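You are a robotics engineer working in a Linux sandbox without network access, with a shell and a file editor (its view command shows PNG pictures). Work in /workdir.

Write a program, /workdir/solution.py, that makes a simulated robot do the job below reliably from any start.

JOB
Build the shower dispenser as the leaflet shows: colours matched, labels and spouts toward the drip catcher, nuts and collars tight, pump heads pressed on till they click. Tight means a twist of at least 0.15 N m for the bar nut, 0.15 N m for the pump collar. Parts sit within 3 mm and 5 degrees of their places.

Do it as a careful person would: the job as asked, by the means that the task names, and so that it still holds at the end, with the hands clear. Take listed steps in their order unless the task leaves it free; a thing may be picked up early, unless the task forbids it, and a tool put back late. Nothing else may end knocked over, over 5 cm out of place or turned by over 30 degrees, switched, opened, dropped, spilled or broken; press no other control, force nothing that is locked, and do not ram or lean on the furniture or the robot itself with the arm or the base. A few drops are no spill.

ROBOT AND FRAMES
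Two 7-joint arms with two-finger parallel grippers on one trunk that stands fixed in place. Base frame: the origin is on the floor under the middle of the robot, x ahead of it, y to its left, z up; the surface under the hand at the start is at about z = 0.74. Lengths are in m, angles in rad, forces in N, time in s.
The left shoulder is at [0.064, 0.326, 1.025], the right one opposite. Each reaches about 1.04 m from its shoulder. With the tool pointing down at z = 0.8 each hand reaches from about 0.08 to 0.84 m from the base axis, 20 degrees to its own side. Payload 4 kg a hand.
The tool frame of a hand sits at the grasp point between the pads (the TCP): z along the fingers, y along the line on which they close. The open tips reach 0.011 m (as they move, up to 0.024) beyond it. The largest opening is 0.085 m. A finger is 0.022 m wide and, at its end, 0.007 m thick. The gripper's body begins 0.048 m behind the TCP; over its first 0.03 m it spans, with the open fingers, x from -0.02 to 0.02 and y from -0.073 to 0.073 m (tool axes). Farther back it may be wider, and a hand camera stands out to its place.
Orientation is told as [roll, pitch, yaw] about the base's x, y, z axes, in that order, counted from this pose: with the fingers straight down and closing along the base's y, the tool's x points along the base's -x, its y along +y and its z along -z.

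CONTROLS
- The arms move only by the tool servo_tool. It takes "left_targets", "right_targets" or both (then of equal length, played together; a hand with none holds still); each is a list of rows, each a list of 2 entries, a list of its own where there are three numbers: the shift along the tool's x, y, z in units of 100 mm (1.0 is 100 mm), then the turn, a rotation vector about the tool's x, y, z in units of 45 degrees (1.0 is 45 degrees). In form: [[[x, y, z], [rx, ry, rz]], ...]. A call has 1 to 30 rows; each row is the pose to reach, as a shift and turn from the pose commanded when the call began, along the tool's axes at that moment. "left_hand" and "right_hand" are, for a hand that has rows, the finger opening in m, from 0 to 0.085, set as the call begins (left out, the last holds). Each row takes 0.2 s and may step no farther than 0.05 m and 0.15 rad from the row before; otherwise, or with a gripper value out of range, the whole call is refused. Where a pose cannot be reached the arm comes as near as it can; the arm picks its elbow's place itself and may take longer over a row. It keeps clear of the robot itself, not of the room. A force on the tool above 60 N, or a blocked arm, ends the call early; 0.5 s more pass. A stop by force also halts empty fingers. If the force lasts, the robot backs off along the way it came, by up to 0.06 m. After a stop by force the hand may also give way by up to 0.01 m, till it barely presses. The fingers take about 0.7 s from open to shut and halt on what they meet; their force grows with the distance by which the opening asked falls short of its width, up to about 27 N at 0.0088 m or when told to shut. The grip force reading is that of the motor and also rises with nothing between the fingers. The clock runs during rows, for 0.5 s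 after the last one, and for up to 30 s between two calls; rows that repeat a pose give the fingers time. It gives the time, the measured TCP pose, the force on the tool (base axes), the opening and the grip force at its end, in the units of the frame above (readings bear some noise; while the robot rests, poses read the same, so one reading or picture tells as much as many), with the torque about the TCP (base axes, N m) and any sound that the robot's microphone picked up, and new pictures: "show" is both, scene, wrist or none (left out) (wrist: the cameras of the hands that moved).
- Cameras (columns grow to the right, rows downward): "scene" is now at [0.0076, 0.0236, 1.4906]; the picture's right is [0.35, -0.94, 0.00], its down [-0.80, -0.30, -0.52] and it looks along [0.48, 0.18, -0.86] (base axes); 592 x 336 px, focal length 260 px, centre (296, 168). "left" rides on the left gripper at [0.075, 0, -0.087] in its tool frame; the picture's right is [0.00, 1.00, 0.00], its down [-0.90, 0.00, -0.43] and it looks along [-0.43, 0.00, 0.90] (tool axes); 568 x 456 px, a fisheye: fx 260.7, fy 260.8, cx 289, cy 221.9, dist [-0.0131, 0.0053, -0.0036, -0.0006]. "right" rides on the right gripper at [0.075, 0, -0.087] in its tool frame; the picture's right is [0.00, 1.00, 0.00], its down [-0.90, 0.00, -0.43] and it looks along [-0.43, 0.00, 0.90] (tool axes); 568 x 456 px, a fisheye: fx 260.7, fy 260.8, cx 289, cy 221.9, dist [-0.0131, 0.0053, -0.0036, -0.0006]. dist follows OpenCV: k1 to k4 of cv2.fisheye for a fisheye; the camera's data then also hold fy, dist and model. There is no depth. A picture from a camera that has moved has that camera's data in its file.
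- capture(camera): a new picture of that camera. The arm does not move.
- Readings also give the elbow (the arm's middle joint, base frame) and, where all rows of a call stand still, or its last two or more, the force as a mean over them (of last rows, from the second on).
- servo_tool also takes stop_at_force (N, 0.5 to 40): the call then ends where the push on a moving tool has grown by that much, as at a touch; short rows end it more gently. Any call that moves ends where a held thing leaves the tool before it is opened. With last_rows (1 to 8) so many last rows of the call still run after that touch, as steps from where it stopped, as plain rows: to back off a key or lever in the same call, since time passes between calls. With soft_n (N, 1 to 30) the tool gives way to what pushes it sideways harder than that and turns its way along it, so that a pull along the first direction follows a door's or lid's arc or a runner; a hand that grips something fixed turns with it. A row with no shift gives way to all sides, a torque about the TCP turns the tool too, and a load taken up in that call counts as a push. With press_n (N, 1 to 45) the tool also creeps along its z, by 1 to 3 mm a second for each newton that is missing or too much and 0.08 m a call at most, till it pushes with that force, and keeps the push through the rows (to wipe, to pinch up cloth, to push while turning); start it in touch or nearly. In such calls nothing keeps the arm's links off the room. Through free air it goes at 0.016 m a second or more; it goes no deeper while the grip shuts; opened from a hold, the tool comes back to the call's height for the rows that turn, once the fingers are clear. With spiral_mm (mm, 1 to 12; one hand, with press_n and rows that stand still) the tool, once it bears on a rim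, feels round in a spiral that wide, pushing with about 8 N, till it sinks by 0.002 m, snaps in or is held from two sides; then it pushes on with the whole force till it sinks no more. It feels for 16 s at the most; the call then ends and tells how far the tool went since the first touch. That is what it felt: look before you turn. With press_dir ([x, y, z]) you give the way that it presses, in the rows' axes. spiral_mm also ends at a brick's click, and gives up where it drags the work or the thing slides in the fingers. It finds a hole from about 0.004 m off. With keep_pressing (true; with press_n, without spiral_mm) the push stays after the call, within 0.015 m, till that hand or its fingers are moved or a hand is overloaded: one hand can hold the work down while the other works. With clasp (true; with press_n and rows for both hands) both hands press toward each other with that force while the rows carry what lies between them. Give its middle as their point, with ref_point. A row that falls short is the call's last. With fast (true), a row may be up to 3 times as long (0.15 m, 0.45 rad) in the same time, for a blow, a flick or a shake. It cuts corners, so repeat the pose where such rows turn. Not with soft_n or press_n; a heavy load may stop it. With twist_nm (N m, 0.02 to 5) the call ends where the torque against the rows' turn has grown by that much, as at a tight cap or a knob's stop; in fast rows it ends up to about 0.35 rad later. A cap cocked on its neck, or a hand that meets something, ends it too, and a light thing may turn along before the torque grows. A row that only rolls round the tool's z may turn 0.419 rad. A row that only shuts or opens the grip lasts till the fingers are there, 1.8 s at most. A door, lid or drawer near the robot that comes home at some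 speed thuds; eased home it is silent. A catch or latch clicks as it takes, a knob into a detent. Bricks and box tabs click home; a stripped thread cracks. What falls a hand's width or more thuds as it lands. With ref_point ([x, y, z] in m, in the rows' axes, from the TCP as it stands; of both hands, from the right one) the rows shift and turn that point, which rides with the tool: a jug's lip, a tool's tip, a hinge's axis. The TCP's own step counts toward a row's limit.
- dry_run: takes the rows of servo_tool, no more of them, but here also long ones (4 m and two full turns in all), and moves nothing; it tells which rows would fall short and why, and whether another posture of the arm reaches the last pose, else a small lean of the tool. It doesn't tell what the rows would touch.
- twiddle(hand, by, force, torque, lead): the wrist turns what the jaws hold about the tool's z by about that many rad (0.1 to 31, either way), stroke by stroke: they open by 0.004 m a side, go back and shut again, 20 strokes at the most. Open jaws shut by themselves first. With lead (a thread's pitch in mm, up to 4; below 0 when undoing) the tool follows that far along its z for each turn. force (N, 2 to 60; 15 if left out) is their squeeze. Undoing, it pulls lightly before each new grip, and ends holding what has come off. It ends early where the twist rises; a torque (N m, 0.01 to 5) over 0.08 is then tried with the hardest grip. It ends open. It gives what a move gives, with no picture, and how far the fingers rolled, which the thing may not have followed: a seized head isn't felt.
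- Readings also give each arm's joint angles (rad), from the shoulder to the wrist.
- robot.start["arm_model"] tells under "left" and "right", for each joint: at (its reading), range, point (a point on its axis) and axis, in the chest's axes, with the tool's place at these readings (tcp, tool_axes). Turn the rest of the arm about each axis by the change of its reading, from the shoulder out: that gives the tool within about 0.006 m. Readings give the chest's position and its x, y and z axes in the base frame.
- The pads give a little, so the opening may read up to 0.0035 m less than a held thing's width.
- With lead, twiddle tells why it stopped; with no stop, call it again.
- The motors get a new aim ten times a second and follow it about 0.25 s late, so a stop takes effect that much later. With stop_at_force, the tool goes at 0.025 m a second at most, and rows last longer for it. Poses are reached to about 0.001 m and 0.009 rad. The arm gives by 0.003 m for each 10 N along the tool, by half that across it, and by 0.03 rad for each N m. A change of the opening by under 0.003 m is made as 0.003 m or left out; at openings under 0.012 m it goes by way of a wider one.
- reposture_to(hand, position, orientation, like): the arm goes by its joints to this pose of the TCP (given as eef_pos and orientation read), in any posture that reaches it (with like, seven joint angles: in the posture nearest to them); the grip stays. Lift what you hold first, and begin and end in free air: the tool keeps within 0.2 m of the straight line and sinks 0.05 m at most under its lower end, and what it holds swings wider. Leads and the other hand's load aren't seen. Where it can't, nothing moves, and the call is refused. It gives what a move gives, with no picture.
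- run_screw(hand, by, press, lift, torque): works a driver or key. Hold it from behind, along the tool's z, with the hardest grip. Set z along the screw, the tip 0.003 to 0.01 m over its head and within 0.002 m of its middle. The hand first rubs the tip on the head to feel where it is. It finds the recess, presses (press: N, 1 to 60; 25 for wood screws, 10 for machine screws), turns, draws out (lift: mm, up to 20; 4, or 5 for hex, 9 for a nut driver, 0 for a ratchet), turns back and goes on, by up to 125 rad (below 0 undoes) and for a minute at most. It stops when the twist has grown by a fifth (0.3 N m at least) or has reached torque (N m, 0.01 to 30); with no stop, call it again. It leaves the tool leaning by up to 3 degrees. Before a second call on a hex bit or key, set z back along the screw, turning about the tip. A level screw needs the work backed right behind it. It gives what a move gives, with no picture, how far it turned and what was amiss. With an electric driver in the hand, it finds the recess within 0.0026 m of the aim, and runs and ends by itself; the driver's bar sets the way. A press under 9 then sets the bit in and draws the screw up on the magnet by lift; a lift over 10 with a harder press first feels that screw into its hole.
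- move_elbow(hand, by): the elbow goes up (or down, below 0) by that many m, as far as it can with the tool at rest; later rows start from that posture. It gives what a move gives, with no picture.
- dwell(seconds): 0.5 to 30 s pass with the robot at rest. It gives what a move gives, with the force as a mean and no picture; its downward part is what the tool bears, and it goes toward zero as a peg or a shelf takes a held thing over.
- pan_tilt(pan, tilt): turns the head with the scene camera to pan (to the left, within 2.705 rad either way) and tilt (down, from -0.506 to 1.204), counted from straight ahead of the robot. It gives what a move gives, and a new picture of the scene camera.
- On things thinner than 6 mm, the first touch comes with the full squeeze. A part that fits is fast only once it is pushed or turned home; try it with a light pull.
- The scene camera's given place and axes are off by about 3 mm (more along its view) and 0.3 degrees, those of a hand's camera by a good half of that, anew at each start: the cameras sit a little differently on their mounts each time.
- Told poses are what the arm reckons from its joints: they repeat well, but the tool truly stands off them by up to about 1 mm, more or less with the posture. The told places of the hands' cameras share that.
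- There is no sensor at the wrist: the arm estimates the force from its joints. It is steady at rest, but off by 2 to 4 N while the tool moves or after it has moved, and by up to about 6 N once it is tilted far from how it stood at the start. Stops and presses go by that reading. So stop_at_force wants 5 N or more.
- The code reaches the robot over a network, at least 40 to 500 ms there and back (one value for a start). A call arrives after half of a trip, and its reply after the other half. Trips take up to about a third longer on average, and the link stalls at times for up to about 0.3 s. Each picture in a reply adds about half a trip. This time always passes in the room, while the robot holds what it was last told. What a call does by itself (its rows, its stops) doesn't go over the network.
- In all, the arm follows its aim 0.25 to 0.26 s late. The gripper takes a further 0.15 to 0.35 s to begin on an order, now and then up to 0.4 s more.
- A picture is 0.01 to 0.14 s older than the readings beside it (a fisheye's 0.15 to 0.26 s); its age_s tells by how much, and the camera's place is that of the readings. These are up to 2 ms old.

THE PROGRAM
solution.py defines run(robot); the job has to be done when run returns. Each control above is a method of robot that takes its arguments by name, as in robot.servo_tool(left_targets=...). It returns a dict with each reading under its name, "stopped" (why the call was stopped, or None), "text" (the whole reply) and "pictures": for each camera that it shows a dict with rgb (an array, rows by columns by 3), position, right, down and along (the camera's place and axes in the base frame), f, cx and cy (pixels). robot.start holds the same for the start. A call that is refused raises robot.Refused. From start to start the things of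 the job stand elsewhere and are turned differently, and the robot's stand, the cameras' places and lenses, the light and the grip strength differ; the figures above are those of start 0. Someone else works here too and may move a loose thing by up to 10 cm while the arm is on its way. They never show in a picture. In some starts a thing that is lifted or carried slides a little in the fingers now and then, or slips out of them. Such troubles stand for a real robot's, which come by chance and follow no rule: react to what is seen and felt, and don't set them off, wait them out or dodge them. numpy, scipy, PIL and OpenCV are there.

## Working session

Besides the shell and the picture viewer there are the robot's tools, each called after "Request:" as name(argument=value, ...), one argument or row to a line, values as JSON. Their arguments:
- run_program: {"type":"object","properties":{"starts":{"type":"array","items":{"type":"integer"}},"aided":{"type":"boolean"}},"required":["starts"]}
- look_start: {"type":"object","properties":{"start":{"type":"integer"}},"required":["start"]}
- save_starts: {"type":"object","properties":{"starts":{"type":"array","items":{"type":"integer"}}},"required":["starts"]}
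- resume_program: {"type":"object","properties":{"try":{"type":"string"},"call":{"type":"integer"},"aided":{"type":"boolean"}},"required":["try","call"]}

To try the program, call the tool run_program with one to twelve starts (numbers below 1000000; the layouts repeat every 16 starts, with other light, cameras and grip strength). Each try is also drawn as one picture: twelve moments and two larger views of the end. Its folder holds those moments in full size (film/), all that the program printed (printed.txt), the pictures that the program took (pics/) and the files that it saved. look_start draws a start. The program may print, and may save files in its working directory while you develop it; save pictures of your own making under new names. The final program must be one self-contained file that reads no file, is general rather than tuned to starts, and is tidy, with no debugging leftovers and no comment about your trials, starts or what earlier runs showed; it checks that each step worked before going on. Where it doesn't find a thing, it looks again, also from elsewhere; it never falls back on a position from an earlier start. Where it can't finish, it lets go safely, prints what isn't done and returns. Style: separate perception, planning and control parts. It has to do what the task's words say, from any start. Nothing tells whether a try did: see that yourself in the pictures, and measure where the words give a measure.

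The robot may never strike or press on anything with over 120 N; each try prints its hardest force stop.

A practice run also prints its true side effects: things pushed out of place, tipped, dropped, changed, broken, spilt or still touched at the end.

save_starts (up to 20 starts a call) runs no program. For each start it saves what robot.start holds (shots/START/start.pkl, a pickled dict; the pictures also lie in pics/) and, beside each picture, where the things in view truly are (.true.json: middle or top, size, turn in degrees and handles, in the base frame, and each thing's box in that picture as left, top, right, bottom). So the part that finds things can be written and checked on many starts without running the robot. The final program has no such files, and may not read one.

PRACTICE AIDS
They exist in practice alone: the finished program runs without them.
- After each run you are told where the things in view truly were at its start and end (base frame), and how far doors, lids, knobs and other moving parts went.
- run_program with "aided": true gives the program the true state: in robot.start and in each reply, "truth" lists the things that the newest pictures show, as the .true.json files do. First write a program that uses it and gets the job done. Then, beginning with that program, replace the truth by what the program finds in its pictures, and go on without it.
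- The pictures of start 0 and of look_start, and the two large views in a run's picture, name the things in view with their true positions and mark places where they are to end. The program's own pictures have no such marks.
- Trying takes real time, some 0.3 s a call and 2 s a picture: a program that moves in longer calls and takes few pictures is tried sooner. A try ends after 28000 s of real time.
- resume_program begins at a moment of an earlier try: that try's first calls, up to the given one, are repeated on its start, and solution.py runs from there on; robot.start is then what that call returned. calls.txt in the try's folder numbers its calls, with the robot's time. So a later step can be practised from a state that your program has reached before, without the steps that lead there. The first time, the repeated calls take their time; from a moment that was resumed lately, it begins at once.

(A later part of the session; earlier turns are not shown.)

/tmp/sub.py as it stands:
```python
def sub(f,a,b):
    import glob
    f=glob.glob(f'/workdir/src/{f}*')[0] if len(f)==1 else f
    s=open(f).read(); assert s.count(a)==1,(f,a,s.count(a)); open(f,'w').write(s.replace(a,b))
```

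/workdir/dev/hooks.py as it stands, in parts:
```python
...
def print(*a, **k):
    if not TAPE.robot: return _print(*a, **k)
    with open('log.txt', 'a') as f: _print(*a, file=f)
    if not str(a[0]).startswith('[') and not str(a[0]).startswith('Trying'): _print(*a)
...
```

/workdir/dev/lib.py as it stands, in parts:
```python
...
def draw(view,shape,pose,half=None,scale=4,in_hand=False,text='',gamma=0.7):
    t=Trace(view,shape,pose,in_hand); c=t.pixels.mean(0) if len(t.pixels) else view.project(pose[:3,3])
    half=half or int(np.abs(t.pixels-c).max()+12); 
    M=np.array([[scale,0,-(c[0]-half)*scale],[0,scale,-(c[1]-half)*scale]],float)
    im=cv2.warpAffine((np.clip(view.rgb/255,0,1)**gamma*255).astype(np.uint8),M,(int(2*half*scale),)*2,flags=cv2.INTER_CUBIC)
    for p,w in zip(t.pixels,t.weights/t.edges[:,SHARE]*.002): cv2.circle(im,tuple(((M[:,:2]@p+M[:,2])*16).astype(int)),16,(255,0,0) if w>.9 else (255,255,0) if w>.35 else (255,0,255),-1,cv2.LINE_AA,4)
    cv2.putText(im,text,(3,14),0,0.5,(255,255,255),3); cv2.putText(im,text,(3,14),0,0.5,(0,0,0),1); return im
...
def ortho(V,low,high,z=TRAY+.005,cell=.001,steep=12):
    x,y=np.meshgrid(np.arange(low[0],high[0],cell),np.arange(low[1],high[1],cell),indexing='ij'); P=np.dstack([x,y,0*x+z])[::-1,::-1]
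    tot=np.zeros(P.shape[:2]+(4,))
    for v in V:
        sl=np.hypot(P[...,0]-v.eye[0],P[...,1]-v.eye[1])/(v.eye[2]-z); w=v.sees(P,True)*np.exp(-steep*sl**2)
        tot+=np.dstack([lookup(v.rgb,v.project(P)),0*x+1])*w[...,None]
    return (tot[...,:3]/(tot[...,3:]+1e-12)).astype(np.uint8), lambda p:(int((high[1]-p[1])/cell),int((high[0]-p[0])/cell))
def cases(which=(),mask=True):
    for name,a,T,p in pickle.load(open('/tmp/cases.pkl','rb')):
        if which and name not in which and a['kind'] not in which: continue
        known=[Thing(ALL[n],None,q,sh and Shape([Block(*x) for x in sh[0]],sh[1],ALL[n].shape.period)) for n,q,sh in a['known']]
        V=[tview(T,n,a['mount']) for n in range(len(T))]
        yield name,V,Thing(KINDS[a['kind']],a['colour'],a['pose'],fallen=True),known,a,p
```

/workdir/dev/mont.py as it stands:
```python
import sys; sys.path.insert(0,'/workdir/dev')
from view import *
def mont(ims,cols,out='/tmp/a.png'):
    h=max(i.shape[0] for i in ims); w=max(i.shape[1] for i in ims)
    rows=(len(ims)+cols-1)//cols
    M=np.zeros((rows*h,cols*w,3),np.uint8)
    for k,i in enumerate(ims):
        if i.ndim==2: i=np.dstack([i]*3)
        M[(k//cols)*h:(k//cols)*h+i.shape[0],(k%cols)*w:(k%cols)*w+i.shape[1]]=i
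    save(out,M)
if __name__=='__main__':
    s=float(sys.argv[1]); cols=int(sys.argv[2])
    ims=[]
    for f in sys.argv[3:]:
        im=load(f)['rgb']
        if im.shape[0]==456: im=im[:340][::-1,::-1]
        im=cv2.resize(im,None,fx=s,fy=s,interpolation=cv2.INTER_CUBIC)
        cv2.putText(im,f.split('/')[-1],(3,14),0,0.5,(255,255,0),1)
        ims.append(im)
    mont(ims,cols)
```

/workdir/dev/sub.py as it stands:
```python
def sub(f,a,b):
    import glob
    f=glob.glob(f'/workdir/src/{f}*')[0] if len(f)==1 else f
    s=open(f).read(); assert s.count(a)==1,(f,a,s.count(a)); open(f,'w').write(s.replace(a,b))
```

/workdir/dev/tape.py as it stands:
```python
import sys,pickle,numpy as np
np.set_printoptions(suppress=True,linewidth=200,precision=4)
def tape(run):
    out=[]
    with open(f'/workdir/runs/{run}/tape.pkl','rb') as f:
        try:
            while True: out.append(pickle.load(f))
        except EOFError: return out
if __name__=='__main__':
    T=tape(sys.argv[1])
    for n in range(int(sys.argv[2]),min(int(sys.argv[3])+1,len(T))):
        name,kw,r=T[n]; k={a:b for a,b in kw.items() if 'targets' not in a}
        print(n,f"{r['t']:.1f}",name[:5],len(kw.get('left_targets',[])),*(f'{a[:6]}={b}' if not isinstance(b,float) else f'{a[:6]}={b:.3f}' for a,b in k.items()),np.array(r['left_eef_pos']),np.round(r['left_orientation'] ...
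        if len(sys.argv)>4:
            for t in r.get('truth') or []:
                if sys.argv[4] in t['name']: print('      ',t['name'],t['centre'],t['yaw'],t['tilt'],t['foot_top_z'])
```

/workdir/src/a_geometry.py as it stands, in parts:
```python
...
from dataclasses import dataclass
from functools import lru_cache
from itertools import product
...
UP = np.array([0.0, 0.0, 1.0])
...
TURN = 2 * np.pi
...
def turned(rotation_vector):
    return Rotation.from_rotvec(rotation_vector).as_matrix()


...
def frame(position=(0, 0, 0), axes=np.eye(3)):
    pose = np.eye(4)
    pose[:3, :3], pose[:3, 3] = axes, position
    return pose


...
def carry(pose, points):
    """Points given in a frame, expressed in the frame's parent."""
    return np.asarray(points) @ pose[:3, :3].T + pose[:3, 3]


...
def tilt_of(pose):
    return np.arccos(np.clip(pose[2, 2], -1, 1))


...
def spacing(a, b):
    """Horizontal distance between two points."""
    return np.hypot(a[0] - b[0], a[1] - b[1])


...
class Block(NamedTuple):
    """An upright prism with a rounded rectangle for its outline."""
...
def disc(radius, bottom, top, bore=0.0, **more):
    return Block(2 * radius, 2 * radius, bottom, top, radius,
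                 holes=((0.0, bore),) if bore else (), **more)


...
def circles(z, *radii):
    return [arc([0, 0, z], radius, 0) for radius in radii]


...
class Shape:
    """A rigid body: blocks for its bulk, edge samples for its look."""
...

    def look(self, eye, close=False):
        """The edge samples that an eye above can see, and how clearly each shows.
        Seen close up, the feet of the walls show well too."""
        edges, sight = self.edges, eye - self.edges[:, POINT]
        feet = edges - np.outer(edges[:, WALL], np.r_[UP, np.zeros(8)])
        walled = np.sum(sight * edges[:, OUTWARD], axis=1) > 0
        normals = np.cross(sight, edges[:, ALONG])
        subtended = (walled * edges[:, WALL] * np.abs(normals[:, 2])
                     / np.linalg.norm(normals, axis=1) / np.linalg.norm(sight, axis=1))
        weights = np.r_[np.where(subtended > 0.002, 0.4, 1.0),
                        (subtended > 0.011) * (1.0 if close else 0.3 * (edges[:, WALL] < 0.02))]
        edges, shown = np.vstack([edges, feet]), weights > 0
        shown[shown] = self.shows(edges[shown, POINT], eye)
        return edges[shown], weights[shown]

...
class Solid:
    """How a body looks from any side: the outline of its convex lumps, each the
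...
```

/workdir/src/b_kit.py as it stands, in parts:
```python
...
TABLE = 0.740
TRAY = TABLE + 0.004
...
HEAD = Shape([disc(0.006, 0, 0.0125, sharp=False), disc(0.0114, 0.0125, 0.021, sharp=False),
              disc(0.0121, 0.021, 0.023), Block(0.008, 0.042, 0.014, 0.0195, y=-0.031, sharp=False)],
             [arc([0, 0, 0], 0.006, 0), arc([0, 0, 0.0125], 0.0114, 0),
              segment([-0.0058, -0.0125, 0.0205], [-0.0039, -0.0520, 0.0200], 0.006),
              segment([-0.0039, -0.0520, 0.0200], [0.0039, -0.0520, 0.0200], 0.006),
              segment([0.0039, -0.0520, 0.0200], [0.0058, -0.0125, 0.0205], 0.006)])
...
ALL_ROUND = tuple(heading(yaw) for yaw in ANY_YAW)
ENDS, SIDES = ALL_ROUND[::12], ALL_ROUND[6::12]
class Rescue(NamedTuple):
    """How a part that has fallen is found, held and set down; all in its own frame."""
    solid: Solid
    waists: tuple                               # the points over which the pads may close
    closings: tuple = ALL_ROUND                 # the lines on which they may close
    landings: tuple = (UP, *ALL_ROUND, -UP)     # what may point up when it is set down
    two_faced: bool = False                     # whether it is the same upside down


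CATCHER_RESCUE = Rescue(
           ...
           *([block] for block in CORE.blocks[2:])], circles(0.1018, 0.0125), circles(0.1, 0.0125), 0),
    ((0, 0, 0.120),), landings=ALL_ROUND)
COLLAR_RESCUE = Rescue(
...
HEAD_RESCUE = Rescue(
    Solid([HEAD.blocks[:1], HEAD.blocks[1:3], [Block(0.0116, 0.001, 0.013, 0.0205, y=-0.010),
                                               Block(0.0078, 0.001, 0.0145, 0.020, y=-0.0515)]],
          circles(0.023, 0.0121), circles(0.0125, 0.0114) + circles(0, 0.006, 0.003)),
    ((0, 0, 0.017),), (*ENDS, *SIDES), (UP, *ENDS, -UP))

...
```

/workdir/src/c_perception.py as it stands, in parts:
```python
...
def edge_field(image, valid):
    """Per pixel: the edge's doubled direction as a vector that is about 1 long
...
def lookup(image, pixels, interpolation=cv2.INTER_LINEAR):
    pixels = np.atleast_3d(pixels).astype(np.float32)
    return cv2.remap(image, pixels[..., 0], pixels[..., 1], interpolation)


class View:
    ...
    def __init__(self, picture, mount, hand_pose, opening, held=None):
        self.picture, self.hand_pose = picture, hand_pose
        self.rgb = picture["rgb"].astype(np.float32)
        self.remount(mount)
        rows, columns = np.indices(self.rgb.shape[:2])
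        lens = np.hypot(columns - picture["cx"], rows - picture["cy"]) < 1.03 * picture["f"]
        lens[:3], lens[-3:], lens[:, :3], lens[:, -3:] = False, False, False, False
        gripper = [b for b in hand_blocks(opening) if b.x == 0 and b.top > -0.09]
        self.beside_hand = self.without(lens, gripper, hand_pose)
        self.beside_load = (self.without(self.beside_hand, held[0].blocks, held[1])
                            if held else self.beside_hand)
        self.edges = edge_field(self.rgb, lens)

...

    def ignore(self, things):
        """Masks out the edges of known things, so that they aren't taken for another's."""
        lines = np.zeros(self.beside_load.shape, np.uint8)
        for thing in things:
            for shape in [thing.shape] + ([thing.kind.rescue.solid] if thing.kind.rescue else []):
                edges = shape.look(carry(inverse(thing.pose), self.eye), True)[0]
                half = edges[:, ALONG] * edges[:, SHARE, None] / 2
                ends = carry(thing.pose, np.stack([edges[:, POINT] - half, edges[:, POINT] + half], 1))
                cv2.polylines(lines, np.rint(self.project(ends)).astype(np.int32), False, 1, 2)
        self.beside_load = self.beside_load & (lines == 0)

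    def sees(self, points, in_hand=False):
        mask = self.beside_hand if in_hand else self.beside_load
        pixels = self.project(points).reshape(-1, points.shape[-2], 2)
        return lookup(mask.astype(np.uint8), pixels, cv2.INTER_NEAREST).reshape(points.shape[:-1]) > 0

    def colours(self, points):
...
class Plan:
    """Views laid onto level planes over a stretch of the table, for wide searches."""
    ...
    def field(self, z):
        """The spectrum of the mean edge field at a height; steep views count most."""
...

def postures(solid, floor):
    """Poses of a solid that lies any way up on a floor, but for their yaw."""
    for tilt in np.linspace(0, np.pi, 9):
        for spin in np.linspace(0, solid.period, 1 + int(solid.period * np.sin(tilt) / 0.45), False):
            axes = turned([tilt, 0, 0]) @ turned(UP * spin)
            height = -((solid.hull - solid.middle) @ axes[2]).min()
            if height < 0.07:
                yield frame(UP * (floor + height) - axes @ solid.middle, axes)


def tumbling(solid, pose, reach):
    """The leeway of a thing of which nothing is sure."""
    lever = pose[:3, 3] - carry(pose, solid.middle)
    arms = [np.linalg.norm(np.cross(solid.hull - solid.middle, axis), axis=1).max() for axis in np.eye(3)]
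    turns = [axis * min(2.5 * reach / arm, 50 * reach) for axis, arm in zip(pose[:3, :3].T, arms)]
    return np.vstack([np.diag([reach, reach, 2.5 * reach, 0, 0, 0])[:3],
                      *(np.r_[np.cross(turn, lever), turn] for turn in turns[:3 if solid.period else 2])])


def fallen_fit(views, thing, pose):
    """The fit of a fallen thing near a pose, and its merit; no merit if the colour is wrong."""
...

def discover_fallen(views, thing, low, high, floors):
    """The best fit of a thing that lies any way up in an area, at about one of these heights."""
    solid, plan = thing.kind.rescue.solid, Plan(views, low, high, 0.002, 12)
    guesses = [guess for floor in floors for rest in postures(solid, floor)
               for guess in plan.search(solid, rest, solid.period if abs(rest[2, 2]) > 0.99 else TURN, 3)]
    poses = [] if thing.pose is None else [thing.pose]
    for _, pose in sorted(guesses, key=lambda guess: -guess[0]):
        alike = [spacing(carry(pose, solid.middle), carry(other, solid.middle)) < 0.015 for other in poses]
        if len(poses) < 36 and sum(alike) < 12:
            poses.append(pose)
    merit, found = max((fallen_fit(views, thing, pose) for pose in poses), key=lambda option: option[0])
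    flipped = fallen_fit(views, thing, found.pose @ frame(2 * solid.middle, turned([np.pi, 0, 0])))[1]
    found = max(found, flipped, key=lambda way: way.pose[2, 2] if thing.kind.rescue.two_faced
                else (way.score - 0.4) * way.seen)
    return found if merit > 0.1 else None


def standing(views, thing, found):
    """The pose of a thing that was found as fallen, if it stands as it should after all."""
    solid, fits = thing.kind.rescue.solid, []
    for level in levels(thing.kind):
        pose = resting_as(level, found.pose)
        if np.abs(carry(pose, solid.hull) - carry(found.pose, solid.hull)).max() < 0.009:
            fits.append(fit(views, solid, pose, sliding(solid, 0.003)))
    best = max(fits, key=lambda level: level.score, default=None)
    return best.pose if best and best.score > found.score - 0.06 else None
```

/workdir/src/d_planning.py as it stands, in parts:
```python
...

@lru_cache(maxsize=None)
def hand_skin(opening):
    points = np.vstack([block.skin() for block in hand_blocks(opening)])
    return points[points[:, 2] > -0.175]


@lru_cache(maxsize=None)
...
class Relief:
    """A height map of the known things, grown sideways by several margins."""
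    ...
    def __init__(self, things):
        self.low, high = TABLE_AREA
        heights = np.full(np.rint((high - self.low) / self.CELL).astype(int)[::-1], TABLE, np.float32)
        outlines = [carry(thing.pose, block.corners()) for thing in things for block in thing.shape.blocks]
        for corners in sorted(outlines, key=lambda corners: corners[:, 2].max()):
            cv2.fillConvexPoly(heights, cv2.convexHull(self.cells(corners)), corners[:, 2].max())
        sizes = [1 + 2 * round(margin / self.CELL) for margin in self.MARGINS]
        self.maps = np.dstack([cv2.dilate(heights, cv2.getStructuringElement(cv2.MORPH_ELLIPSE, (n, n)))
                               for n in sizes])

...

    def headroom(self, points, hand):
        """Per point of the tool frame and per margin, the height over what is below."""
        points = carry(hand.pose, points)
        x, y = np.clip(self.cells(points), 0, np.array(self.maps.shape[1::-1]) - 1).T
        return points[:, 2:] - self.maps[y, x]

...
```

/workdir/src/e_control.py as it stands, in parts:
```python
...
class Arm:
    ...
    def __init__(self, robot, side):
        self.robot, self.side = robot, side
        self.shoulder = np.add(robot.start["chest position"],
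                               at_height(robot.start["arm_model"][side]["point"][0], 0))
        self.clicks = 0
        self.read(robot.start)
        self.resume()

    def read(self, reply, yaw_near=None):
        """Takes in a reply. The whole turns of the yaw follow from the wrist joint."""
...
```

View /tmp/a.png

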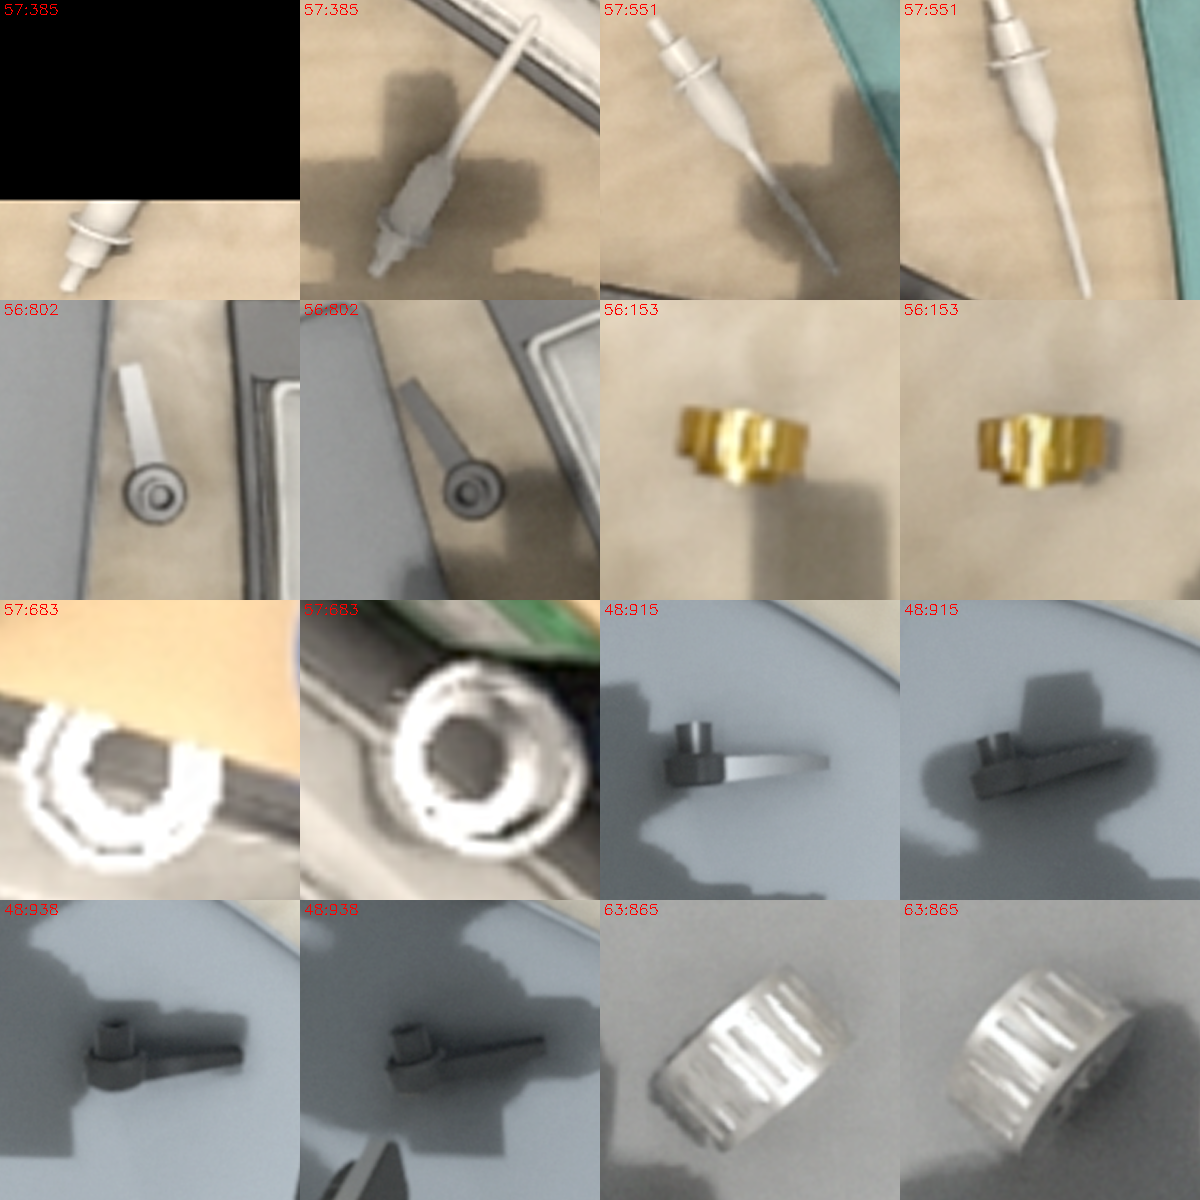

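```bash
cd /workdir && cat > /tmp/e1.py <<'E'
from sub import sub
sub('a','''    def look(self, eye, close=False):
        """The edge samples that an eye above can see, and how clearly each shows.
''','''    @cached_property
    def skin(self):
        return np.vstack([block.skin() for block in self.blocks])

    @cached_property
    def outlined(self):
        """The same shape with every edge counted, also the faint ones."""
        return Shape([block._replace(sharp=True) for block in self.blocks], self.drawn)

    def look(self, eye, close=False):
        """The edge samples that an eye above can see, and how clearly each shows.
''')
sub('a','from functools import lru_cache','from functools import cached_property, lru_cache')
sub('d','''@lru_cache(maxsize=None)
def shape_skin(shape):
    return np.vstack([block.skin() for block in shape.blocks])


''','')
import re
f='/workdir/src/d_planning.py'; s=open(f).read(); s=re.sub(r'shape_skin\(([a-z_.]+)\)',r'\1.skin',s); open(f,'w').write(s)
sub('d','''        sizes = [1 + 2''','''        self.heights = heights
        sizes = [1 + 2''')
sub('d','''    def headroom(self, points, hand):''','''    def over(self, points):
        """How high the points are over what is below them."""
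        cells = (points[..., :2] - self.low).reshape(-1, points.shape[-2], 2) / self.CELL
        return points[..., 2] - lookup(self.heights, cells, cv2.INTER_NEAREST).reshape(points.shape[:-1])

    def shows(self, points, eye):
        """Which of the points an eye above can see past the known things."""
        rays = (eye - points) / np.maximum(eye[2] - points[..., 2:], 0.001)
        return np.all([self.over(points + rise * rays) > 0
                       for rise in (0.005, 0.012, 0.025, 0.045, 0.07, 0.095, 0.12)], axis=0)

    def could_bear(self, shape, pose):
        """Whether a shape so posed would neither float nor be sunk in a known thing."""
        heights = self.over(carry(pose, shape.skin))
        return heights.min() < 0.015 and np.mean(heights < -0.005) < 0.2

    def headroom(self, points, hand):''')
sub('c','''        self.picture, self.hand_pose = picture, hand_pose
''','''        self.picture, self.hand_pose, self.relief = picture, hand_pose, None
''')
sub('c','''    def ignore(self, things):
        """Masks out the edges of known things, so that they aren't taken for another's."""
        lines = np.zeros(self.beside_load.shape, np.uint8)
        for thing in things:
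            for shape in [thing.shape] + (''','''    def ignore(self, things, relief):
        """Masks out the edges of known things, so that they aren't taken for another's,
        and what lies hidden behind them."""
        lines, self.relief = np.zeros(self.beside_load.shape, np.uint8), relief
        for thing in things:
            for shape in [thing.shape.outlined] + (''')
sub('c','''        return lookup(mask.astype(np.uint8), pixels, cv2.INTER_NEAREST).reshape(points.shape[:-1]) > 0
''','''        shown = lookup(mask.view(np.uint8), pixels, cv2.INTER_NEAREST).reshape(points.shape[:-1]) > 0
        return shown if in_hand or not self.relief else shown & self.relief.shows(points, self.eye)
''')
s=open('/workdir/src/c_perception.py').read()
i=s.index('def postures('); j=s.index('def tumbling(')
s=s[:i]+'''def postures(rescue, floor):
    """Poses of a part that lies any way up on a floor, but for their yaw."""
    solid, angles = rescue.solid, list(rescue.lies)
    for tilt in np.linspace(0, np.pi, 9):
        count = 1 + int(solid.period * np.sin(tilt) / 0.45)
        angles += [(tilt, spin) for spin in np.linspace(0, solid.period, count, False)]
    for tilt, spin in angles:
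        axes = turned([tilt, 0, 0]) @ turned(UP * spin)
        height = -((solid.hull - solid.middle) @ axes[2]).min()
        if height < 0.07:
            yield frame(UP * (floor + height) - axes @ solid.middle, axes)


'''+s[j:]
i=s.index('def discover_fallen('); j=s.index('def standing(')
s=s[:i]+'''def fallen_guesses(plan, rescue, floors):
    """Poses in which a fallen part may lie on the plan, the likeliest first."""
    solid = rescue.solid
    guesses = [guess for floor in floors for rest in postures(rescue, floor)
               for guess in plan.search(solid, rest, solid.period if abs(rest[2, 2]) > 0.99 else TURN, 8)]
    return [pose for _, pose in sorted(guesses, key=lambda guess: -guess[0])]


def discover_fallen(views, thing, guesses, possible):
    """The best fit of a fallen thing near those of the guessed poses that are possible."""
    solid, poses = thing.kind.rescue.solid, []
    for pose in guesses:
        alike = [spacing(carry(pose, solid.middle), carry(other, solid.middle)) < 0.015 for other in poses]
        if sum(alike) < 12 and possible(pose):
            poses.append(pose)
        if len(poses) == 48:
            break
    fits = [fallen_fit(views, thing, pose) for pose in poses]
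    merit, found = max((option for option in fits if possible(option[1].pose)),
                       key=lambda option: option[0], default=(0, None))
    if merit < 0.1:
        return None
    flipped = fallen_fit(views, thing, found.pose @ frame(2 * solid.middle, turned([np.pi, 0, 0])))[1]
    return max(found, flipped, key=lambda way: way.pose[2, 2] if thing.kind.rescue.two_faced
               else (way.score - 0.4) * way.seen)


'''+s[j:]
open('/workdir/src/c_perception.py','w').write(s)
sub('b','''    two_faced: bool = False                     # whether it is the same upside down
''','''    two_faced: bool = False                     # whether it is the same upside down
    lies: tuple = ()                            # tilts and spins at which it rests askew
''')
sub('b','''    ((0, 0, 0.120),), landings=ALL_ROUND)''','''    ((0, 0, 0.120),), landings=ALL_ROUND, lies=((1.47, 0),))''')
sub('b','''    Solid([HEAD.blocks[:1], HEAD.blocks[1:3], [Block(0.0116, 0.001, 0.013, 0.0205, y=-0.010),
                                               Block(0.0078, 0.001, 0.0145, 0.020, y=-0.0515)]],
          circles(0.023, 0.0121), circles(0.0125, 0.0114) + circles(0, 0.006, 0.003)),
    ((0, 0, 0.017),), (*ENDS, *SIDES), (UP, *ENDS, -UP))''','''    Solid([HEAD.blocks[:1], [disc(0.0119, 0.0125, 0.024)],
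           [Block(0.0116, 0.001, 0.013, 0.0225, y=-0.010), Block(0.0078, 0.001, 0.0142, 0.019, y=-0.052)]],
          circles(0.024, 0.0119), circles(0.0125, 0.0119) + circles(0, 0.006, 0.003)),
    ((0, 0, 0.017),), (*ENDS, *SIDES), (UP, *ENDS, -UP), lies=((TURN / 4, 1.41), (TURN / 4, -1.41)))''')
E
dev/py /tmp/e1.py && cat > /tmp/b1.py <<'E'
from lib import *
def search(V,t,known,a):
    relief=Relief(known); back=0.03+max(carry(k.pose,k.shape.hull)[:,0].max() for k in known)
    for v in V: v.ignore(known,relief)
    sol=t.kind.rescue.solid
    possible=lambda pose: carry(pose,sol.middle)[0]<back and relief.could_bear(t.shape,pose)
    G=fallen_guesses(Plan(V,a['low'],a['high'],0.002,12),t.kind.rescue,a['floors'])
    return discover_fallen(V,t,[t.pose]+G,possible),G,possible
if __name__=='__main__':
  cv2.setNumThreads(1)
  for k,(name,V,t,known,a,p) in enumerate(cases(sys.argv[2:])):
    if sys.argv[1]!='a' and k%2!=int(sys.argv[1]): continue
    t0=time.time(); f,G,poss=search(V,t,known,a); sol=t.kind.rescue.solid
    rank=p and [i for i,g in enumerate(g for g in G[:300] if poss(g)) if spacing(carry(g,sol.middle),p)<.012][:3]
    m=f and carry(f.pose,sol.middle)
    print(name,len(V),t.kind.name,'truth',p,'ranks',rank,'->',f and f'{m} tilt {np.degrees(tilt_of(f.pose)):.0f} score {f.score:.2f} seen {f.seen:.2f}', 'OK' if (f and p and spacing(m,p)<.012) or not(f or p) else 'BAD',f'{time.time()-t0:.0f}s',flush=True)
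E
export OMP_NUM_THREADS=1 OPENBLAS_NUM_THREADS=1; (dev/py /tmp/b1.py 0 > /tmp/o0 2>&1 & dev/py /tmp/b1.py 1 > /tmp/o1 2>&1; wait); cat /tmp/o0 /tmp/o1 | sort -k3,4
```

```text
48:462 9 collar truth None ranks None -> [0.4289 0.1796 0.7645] tilt 81 score 0.47 seen 1.85 BAD 8s
48:715 39 collar truth (0.243, -0.146) ranks [8, 9, 10] -> [ 0.2448 -0.1453  0.7573] tilt 152 score 0.42 seen 4.06 OK 39s
48:730 4 collar truth (0.243, -0.146) ranks [0, 13, 15] -> [ 0.244  -0.1463  0.7572] tilt 90 score 0.63 seen 2.28 OK 4s
48:788 4 collar truth (0.459, 0.604) ranks [0, 1, 2] -> [0.4596 0.6035 0.7607] tilt 90 score 0.61 seen 2.28 OK 5s
57:683 9 collar truth (0.419, 0.249) ranks [8, 16, 61] -> [0.4177 0.2462 0.7726] tilt 19 score 0.74 seen 2.48 OK 8s
57:687 4 collar truth None ranks None -> None OK 2s
63:613 9 collar truth (0.493, 0.126) ranks [8, 11, 15] -> [0.4972 0.1275 0.753 ] tilt 148 score 0.43 seen 4.06 OK 9s
63:635 9 collar truth (0.493, 0.126) ranks [] -> [0.4902 0.2115 0.8649] tilt 43 score 0.49 seen 2.40 BAD 9s
63:639 4 collar truth None ranks None -> None OK 1s
63:695 4 collar truth (0.556, 0.576) ranks [0, 1, 2] -> [0.5561 0.576  0.7612] tilt 90 score 0.63 seen 2.28 OK 5s
63:806 4 collar truth (0.52, 0.47) ranks [0, 1, 2] -> [0.5195 0.4695 0.7612] tilt 90 score 0.54 seen 1.85 OK 4s
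63:865 4 collar truth (0.518, 0.47) ranks [0, 1, 2] -> [0.5168 0.4691 0.761 ] tilt 90 score 0.55 seen 1.85 OK 5s
63:923 4 collar truth (0.52, 0.468) ranks [0, 1, 2] -> [0.5199 0.4682 0.7615] tilt 84 score 0.49 seen 1.85 OK 4s
48:139 9 nut truth (0.336, 0.054) ranks [0, 1, 2] -> [0.3363 0.0539 0.7587] tilt 8 score 0.88 seen 2.09 OK 8s
56:140 9 nut truth (0.41, 0.087) ranks [1, 2, 3] -> [0.4142 0.0861 0.7503] tilt 163 score 0.46 seen 3.55 OK 7s
56:153 4 nut truth (0.41, 0.087) ranks [0, 1, 2] -> [0.4142 0.0855 0.7492] tilt 4 score 0.39 seen 2.99 OK 3s
56:166 9 nut truth (0.41, 0.087) ranks [4, 5, 9] -> [0.4138 0.0861 0.7482] tilt 3 score 0.43 seen 2.99 OK 7s
56:170 4 nut truth None ranks None -> None OK 3s
57:182 9 nut truth (0.395, 0.055) ranks [49] -> [0.6073 0.1257 0.7556] tilt 100 score 0.48 seen 3.07 BAD 8s
57:197 4 nut truth (0.395, 0.055) ranks [0, 1, 2] -> [0.3955 0.0555 0.7685] tilt 2 score 0.75 seen 2.50 OK 3s
48:341 9 pump core truth None ranks None -> [0.463  0.2481 0.7585] tilt 82 score 0.49 seen 1.04 BAD 17s
48:348 4 pump core truth None ranks None -> [0.4715 0.2881 0.7914] tilt 130 score 0.45 seen 0.99 BAD 8s
48:401 9 pump core truth (0.546, -0.049) ranks [] -> None BAD 15s
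48:405 4 pump core truth (0.546, -0.049) ranks [] -> None BAD 7s
56:358 9 pump core truth (0.432, 0.122) ranks [] -> [0.5695 0.062  0.7632] tilt 74 score 0.50 seen 1.39 BAD 10s
56:373 4 pump core truth None ranks None -> None OK 4s
56:514 9 pump core truth (0.355, 0.068) ranks [2, 5, 18] -> [0.357  0.069  0.7492] tilt 85 score 0.69 seen 1.41 OK 16s
56:527 4 pump core truth (0.355, 0.068) ranks [0, 1, 5] -> [0.356  0.0681 0.7493] tilt 83 score 0.70 seen 1.36 OK 7s
57:385 9 pump core truth (0.375, 0.339) ranks [] -> [0.6094 0.1323 0.7765] tilt 115 score 0.52 seen 1.27 BAD 10s
57:551 9 pump core truth (0.515, 0.14) ranks [] -> [0.4019 0.218  0.7591] tilt 80 score 0.53 seen 1.07 BAD 9s
63:357 9 pump core truth (0.612, 0.069) ranks [] -> [ 0.688  -0.0031  0.7968] tilt 150 score 0.41 seen 1.28 BAD 11s
63:372 4 pump core truth None ranks None -> None OK 2s
63:498 9 pump core truth (0.612, 0.069) ranks [37] -> [0.6104 0.0683 0.7485] tilt 85 score 0.66 seen 1.31 OK 15s
48:1148 9 pump head truth None ranks None -> [0.3246 0.1786 0.7459] tilt 71 score 0.54 seen 0.96 BAD 43s
48:1163 4 pump head truth None ranks None -> None OK 3s
48:870 9 pump head truth (0.348, 0.106) ranks [18, 71, 99] -> [0.2893 0.0292 0.7569] tilt 88 score 0.43 seen 1.27 BAD 38s
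48:885 4 pump head truth (0.348, 0.106) ranks [1, 9, 15] -> [0.3488 0.1065 0.7513] tilt 172 score 0.71 seen 1.98 OK 6s
48:915 4 pump head truth (0.51, 0.6) ranks [91, 96, 97] -> [0.5066 0.6039 0.7522] tilt 92 score 0.44 seen 1.74 OK 7s
48:938 4 pump head truth (0.51, 0.6) ranks [93, 147, 166] -> [0.5824 0.6235 0.7658] tilt 82 score 0.36 seen 1.80 BAD 7s
48:971 9 pump head truth (0.51, 0.6) ranks [] -> [0.4388 0.4119 0.7551] tilt 113 score 0.51 seen 1.52 BAD 43s
56:802 9 pump head truth (0.45, 0.315) ranks [60, 91, 112] -> [0.6072 0.0662 0.7876] tilt 88 score 0.63 seen 1.26 BAD 39s
56:241 9 ring truth (0.373, 0.158) ranks [0, 1, 2] -> [0.3746 0.1585 0.862 ] tilt 3 score 0.80 seen 2.99 OK 9s
```

```bash
cd /workdir && cat > /tmp/t61.py <<'E'
from lib import *
ims=[]
for name,V,t,known,a,p in cases(['56:358','57:551','56:802','57:182']):
    print(name,a['low'],a['high'],p,[np.round(v.eye,2) for v in V][::4])
    relief=Relief(known)
    for v in V: v.ignore(known,relief)
    im,px=ortho(V,a['low'],a['high']); im=np.ascontiguousarray(im); cv2.circle(im,px(p),30,(255,0,0),1)
    P=Plan(V,a['low'],a['high'],0.002,12); F=ifft2(P.field(0.75))[:len(P.ys),:len(P.xs)].T[::-1,::-1]
    hsv=np.dstack([(np.angle(F)%TURN)/TURN*180,0*F.real+255,np.clip(abs(F)*400,0,255)]).astype(np.uint8)
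    ims+=[cv2.resize(im,(560,560)),cv2.resize(cv2.cvtColor(hsv,cv2.COLOR_HSV2RGB),(560,560))]
__import__('mont').mont(ims,4)
E
dev/py /tmp/t61.py
```

```text
56:358 [ 0.19   -0.0439] [0.6346 0.4007] (0.432, 0.122) [array([0.29, 0.06, 1.07]), array([0.41, 0.18, 1.07]), array([0.53, 0.3 , 1.08])]
57:551 [0.1888 0.0056] [0.6334 0.4502] (0.515, 0.14) [array([0.29, 0.11, 1.06]), array([0.41, 0.23, 1.07]), array([0.53, 0.35, 1.07])]
56:802 [0.2484 0.0375] [0.6624 0.4515] (0.45, 0.315) [array([0.34, 0.13, 1.07]), array([0.45, 0.25, 1.08]), array([0.58, 0.37, 1.07])]
57:182 [ 0.2314 -0.029 ] [0.6252 0.3648] (0.395, 0.055) [array([0.31, 0.05, 1.07]), array([0.43, 0.17, 1.07]), array([0.55, 0.29, 1.07])]
```

View /tmp/a.png

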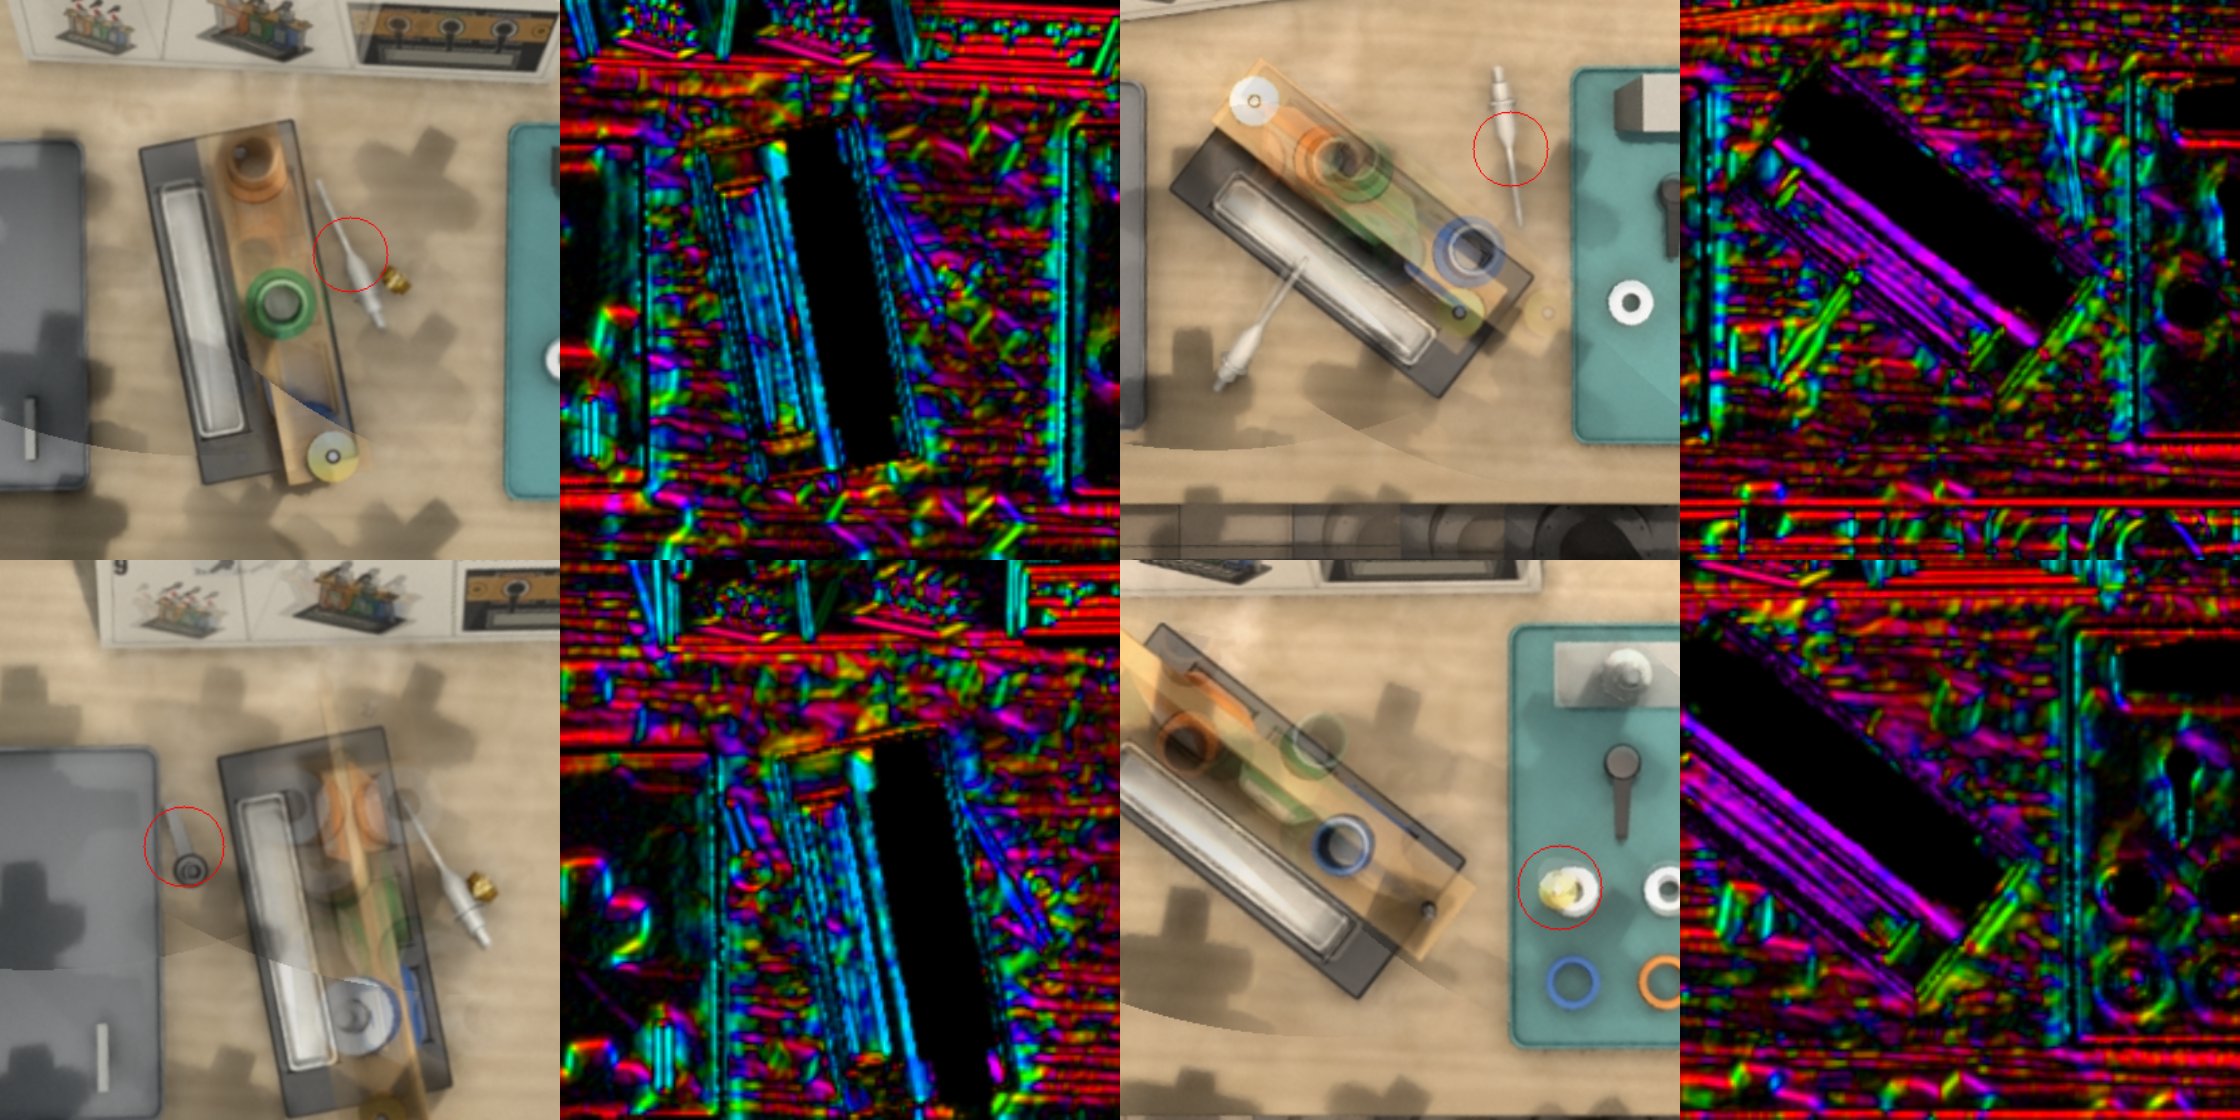

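```bash
cd /workdir && cat > /tmp/e2.py <<'E'
from sub import sub
sub('c','def edge_field(image, valid):','def edge_field(image, valid, faint=1.0):')
sub('c','''    on the ridge of any clear edge, and the edge's plain strength."""''','''    on the ridge of any edge that is more than faint, and the edge's plain strength."""''')
sub('c','+ 5 * grain + 1)','+ 5 * grain + faint ** 2)')
sub('c','''    def __init__(self, views, low, high, cell=0.0015, steep=4):
        self.views, self.low, self.cell, self.steep = views, np.array(low[:2]), cell, steep
''','''    def __init__(self, views, low, high, cell=0.0015, steep=4, faint=1.0):
        self.views, self.low = views, np.array(low[:2])
        self.cell, self.steep, self.faint = cell, steep, faint
''')
sub('c','cv2.INTER_CUBIC), valid)','cv2.INTER_CUBIC), valid, self.faint)')
E
dev/py /tmp/e2.py; cat > /tmp/b2.py <<'E'
from lib import *
cv2.setNumThreads(1)
W=['56:358','57:385','57:551','63:357','63:498','56:514','56:802','48:870','48:971','48:915','48:938','57:182','56:140','57:683','63:613','48:401']
for k,(name,V,t,known,a,p) in enumerate(cases(W)):
    if k%2!=int(sys.argv[1]): continue
    relief=Relief(known); back=0.03+max(carry(k.pose,k.shape.hull)[:,0].max() for k in known); front=min(carry(k.pose,k.shape.hull)[:,0].min() for k in known)-.09
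    for v in V: v.ignore(known,relief)
    sol=t.kind.rescue.solid; out=[]
    low=np.maximum(a['low'][:2],(front,-9)); high=np.minimum(a['high'][:2],(back,9))
    poss=lambda pose: relief.could_bear(t.shape,pose)
    for faint,steep in ((1,12),(6,12),(12,12),(12,5)):
        G=fallen_guesses(Plan(V,low,high,0.002,steep,faint),t.kind.rescue,a['floors'])
        out.append([i for i,g in enumerate(g for g in G[:300] if poss(g)) if spacing(carry(g,sol.middle),p)<.012][:2])
    print(name,t.kind.name,f'{front:.2f} {back:.2f}',out,flush=True)
E
export OMP_NUM_THREADS=1 OPENBLAS_NUM_THREADS=1; (dev/py /tmp/b2.py 0 > /tmp/o0 2>&1 & dev/py /tmp/b2.py 1 > /tmp/o1 2>&1; wait); cat /tmp/o0 /tmp/o1 | sort -k2,3
```

```text
57:683 collar 0.19 0.71 [[8, 16], [6, 10], [3, 6], [0, 1]]
63:613 collar 0.27 0.84 [[8, 11], [8, 10], [9, 12], [8, 9]]
56:140 nut 0.14 0.57 [[1, 3], [0, 2], [0, 1], [0, 2]]
57:182 nut 0.19 0.61 [[61], [49], [39], [21]]
48:401 pump core 0.19 0.61 [[], [], [], []]
56:358 pump core 0.14 0.57 [[9, 34], [5, 20], [4, 15], [1, 5]]
56:514 pump core 0.14 0.64 [[2, 5], [1, 3], [0, 2], [0, 2]]
57:385 pump core 0.19 0.61 [[], [], [46], [19, 27]]
57:551 pump core 0.19 0.71 [[], [], [], [11, 19]]
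63:357 pump core 0.27 0.71 [[15, 40], [10, 29], [8, 21], [5, 6]]
63:498 pump core 0.27 0.84 [[36], [34], [34, 45], [27, 32]]
48:870 pump head 0.19 0.61 [[20, 70], [5, 35], [0, 17], [39, 41]]
48:915 pump head 0.19 0.61 [[91, 96], [60, 91], [32, 88], [90, 93]]
48:938 pump head 0.19 0.61 [[90, 119], [144, 154], [191, 220], [171, 184]]
48:971 pump head 0.19 0.61 [[], [], [], []]
56:802 pump head 0.14 0.64 [[44, 73], [44, 78], [65, 100], [128]]
```

```bash
cd /workdir && cat > /tmp/t62.py <<'E'
from lib import *
ims=[]
for name,V,t,known,a,p in cases(['56:153','48:915','48:938','63:865']):
    relief=Relief(known)
    for v in V: v.ignore(known,relief)
    sol=t.kind.rescue.solid; best=None
    fl=TABLE if name[:2]=='56' else TRAY
    R=t.kind.rescue._replace(lies=t.kind.rescue.lies or ((TURN/4,0),))
    rests=list(postures(R,fl))[:len(R.lies)]
    c=np.array([*p,0]); P=Plan(V,c-.07,c+.07,0.002,12,6)
    G=sorted([g for r in rests for g in P.search(sol,r,TURN,3)],key=lambda g:-g[0])
    F=[fallen_fit(V,t,g[1]) for g in G]
    print(name,[(round(g[0],2),round(m,2),round(f.score,2),round(f.seen,2),int(np.degrees(tilt_of(f.pose)))) for g,(m,f) in zip(G,F)])
    f=max(F,key=lambda x:x[0])[1]
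    for v in V:
        im=draw(v,sol,f.pose,scale=6,text=name); ims.append(cv2.resize(im,(330,330)))
__import__('mont').mont(ims,4)
E
dev/py /tmp/t62.py
```

```text
56:153 [(np.float64(0.17), np.float64(-0.34), np.float64(0.13), np.float64(2.17), 94), (np.float64(0.15), np.float64(-0.44), np.float64(0.08), np.float64(2.54), 82), (np.float64(0.15), np.float64(-0.14), np.float64(0.21), np.float64(1.49), 96)]
48:915 [(np.float64(0.3), np.float64(-0.02), np.float64(0.28), np.float64(1.25), 93), (np.float64(0.28), np.float64(-0.0), np.float64(0.3), np.float64(1.26), 89), (np.float64(0.28), np.float64(-0.04), np.float64(0.31), np.float64(1.24), 105), (np.float64(0.28), np.float64(-0.01), np.float64(0.29), np.float64(1.27), 93), (np.float64(0.27), np.float64(0.18), np.float64(0.46), np.float64(1.13), 95), (np.float64(0.27), np.float64(0.11), np.float64(0.38), np.float64(1.42), 92)]
48:938 [(np.float64(0.27), np.float64(0.08), np.float64(0.34), np.float64(1.8), 99), (np.float64(0.25), np.float64(-0.16), np.float64(0.31), np.float64(1.11), 101), (np.float64(0.25), np.float64(-0.19), np.float64(0.2), np.float64(1.81), 89), (np.float64(0.25), np.float64(-0.01), np.float64(0.36), np.float64(1.51), 101), (np.float64(0.24), np.float64(-0.06), np.float64(0.36), np.float64(1.21), 94), (np.float64(0.24), np.float64(0.03), np.float64(0.35), np.float64(1.28), 82)]
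63:865 [(np.float64(0.19), np.float64(-0.33), np.float64(0.14), np.float64(3.79), 91), (np.float64(0.19), np.float64(0.45), np.float64(0.54), np.float64(1.85), 89), (np.float64(0.17), np.float64(-0.47), np.float64(0.06), np.float64(3.14), 72)]
```

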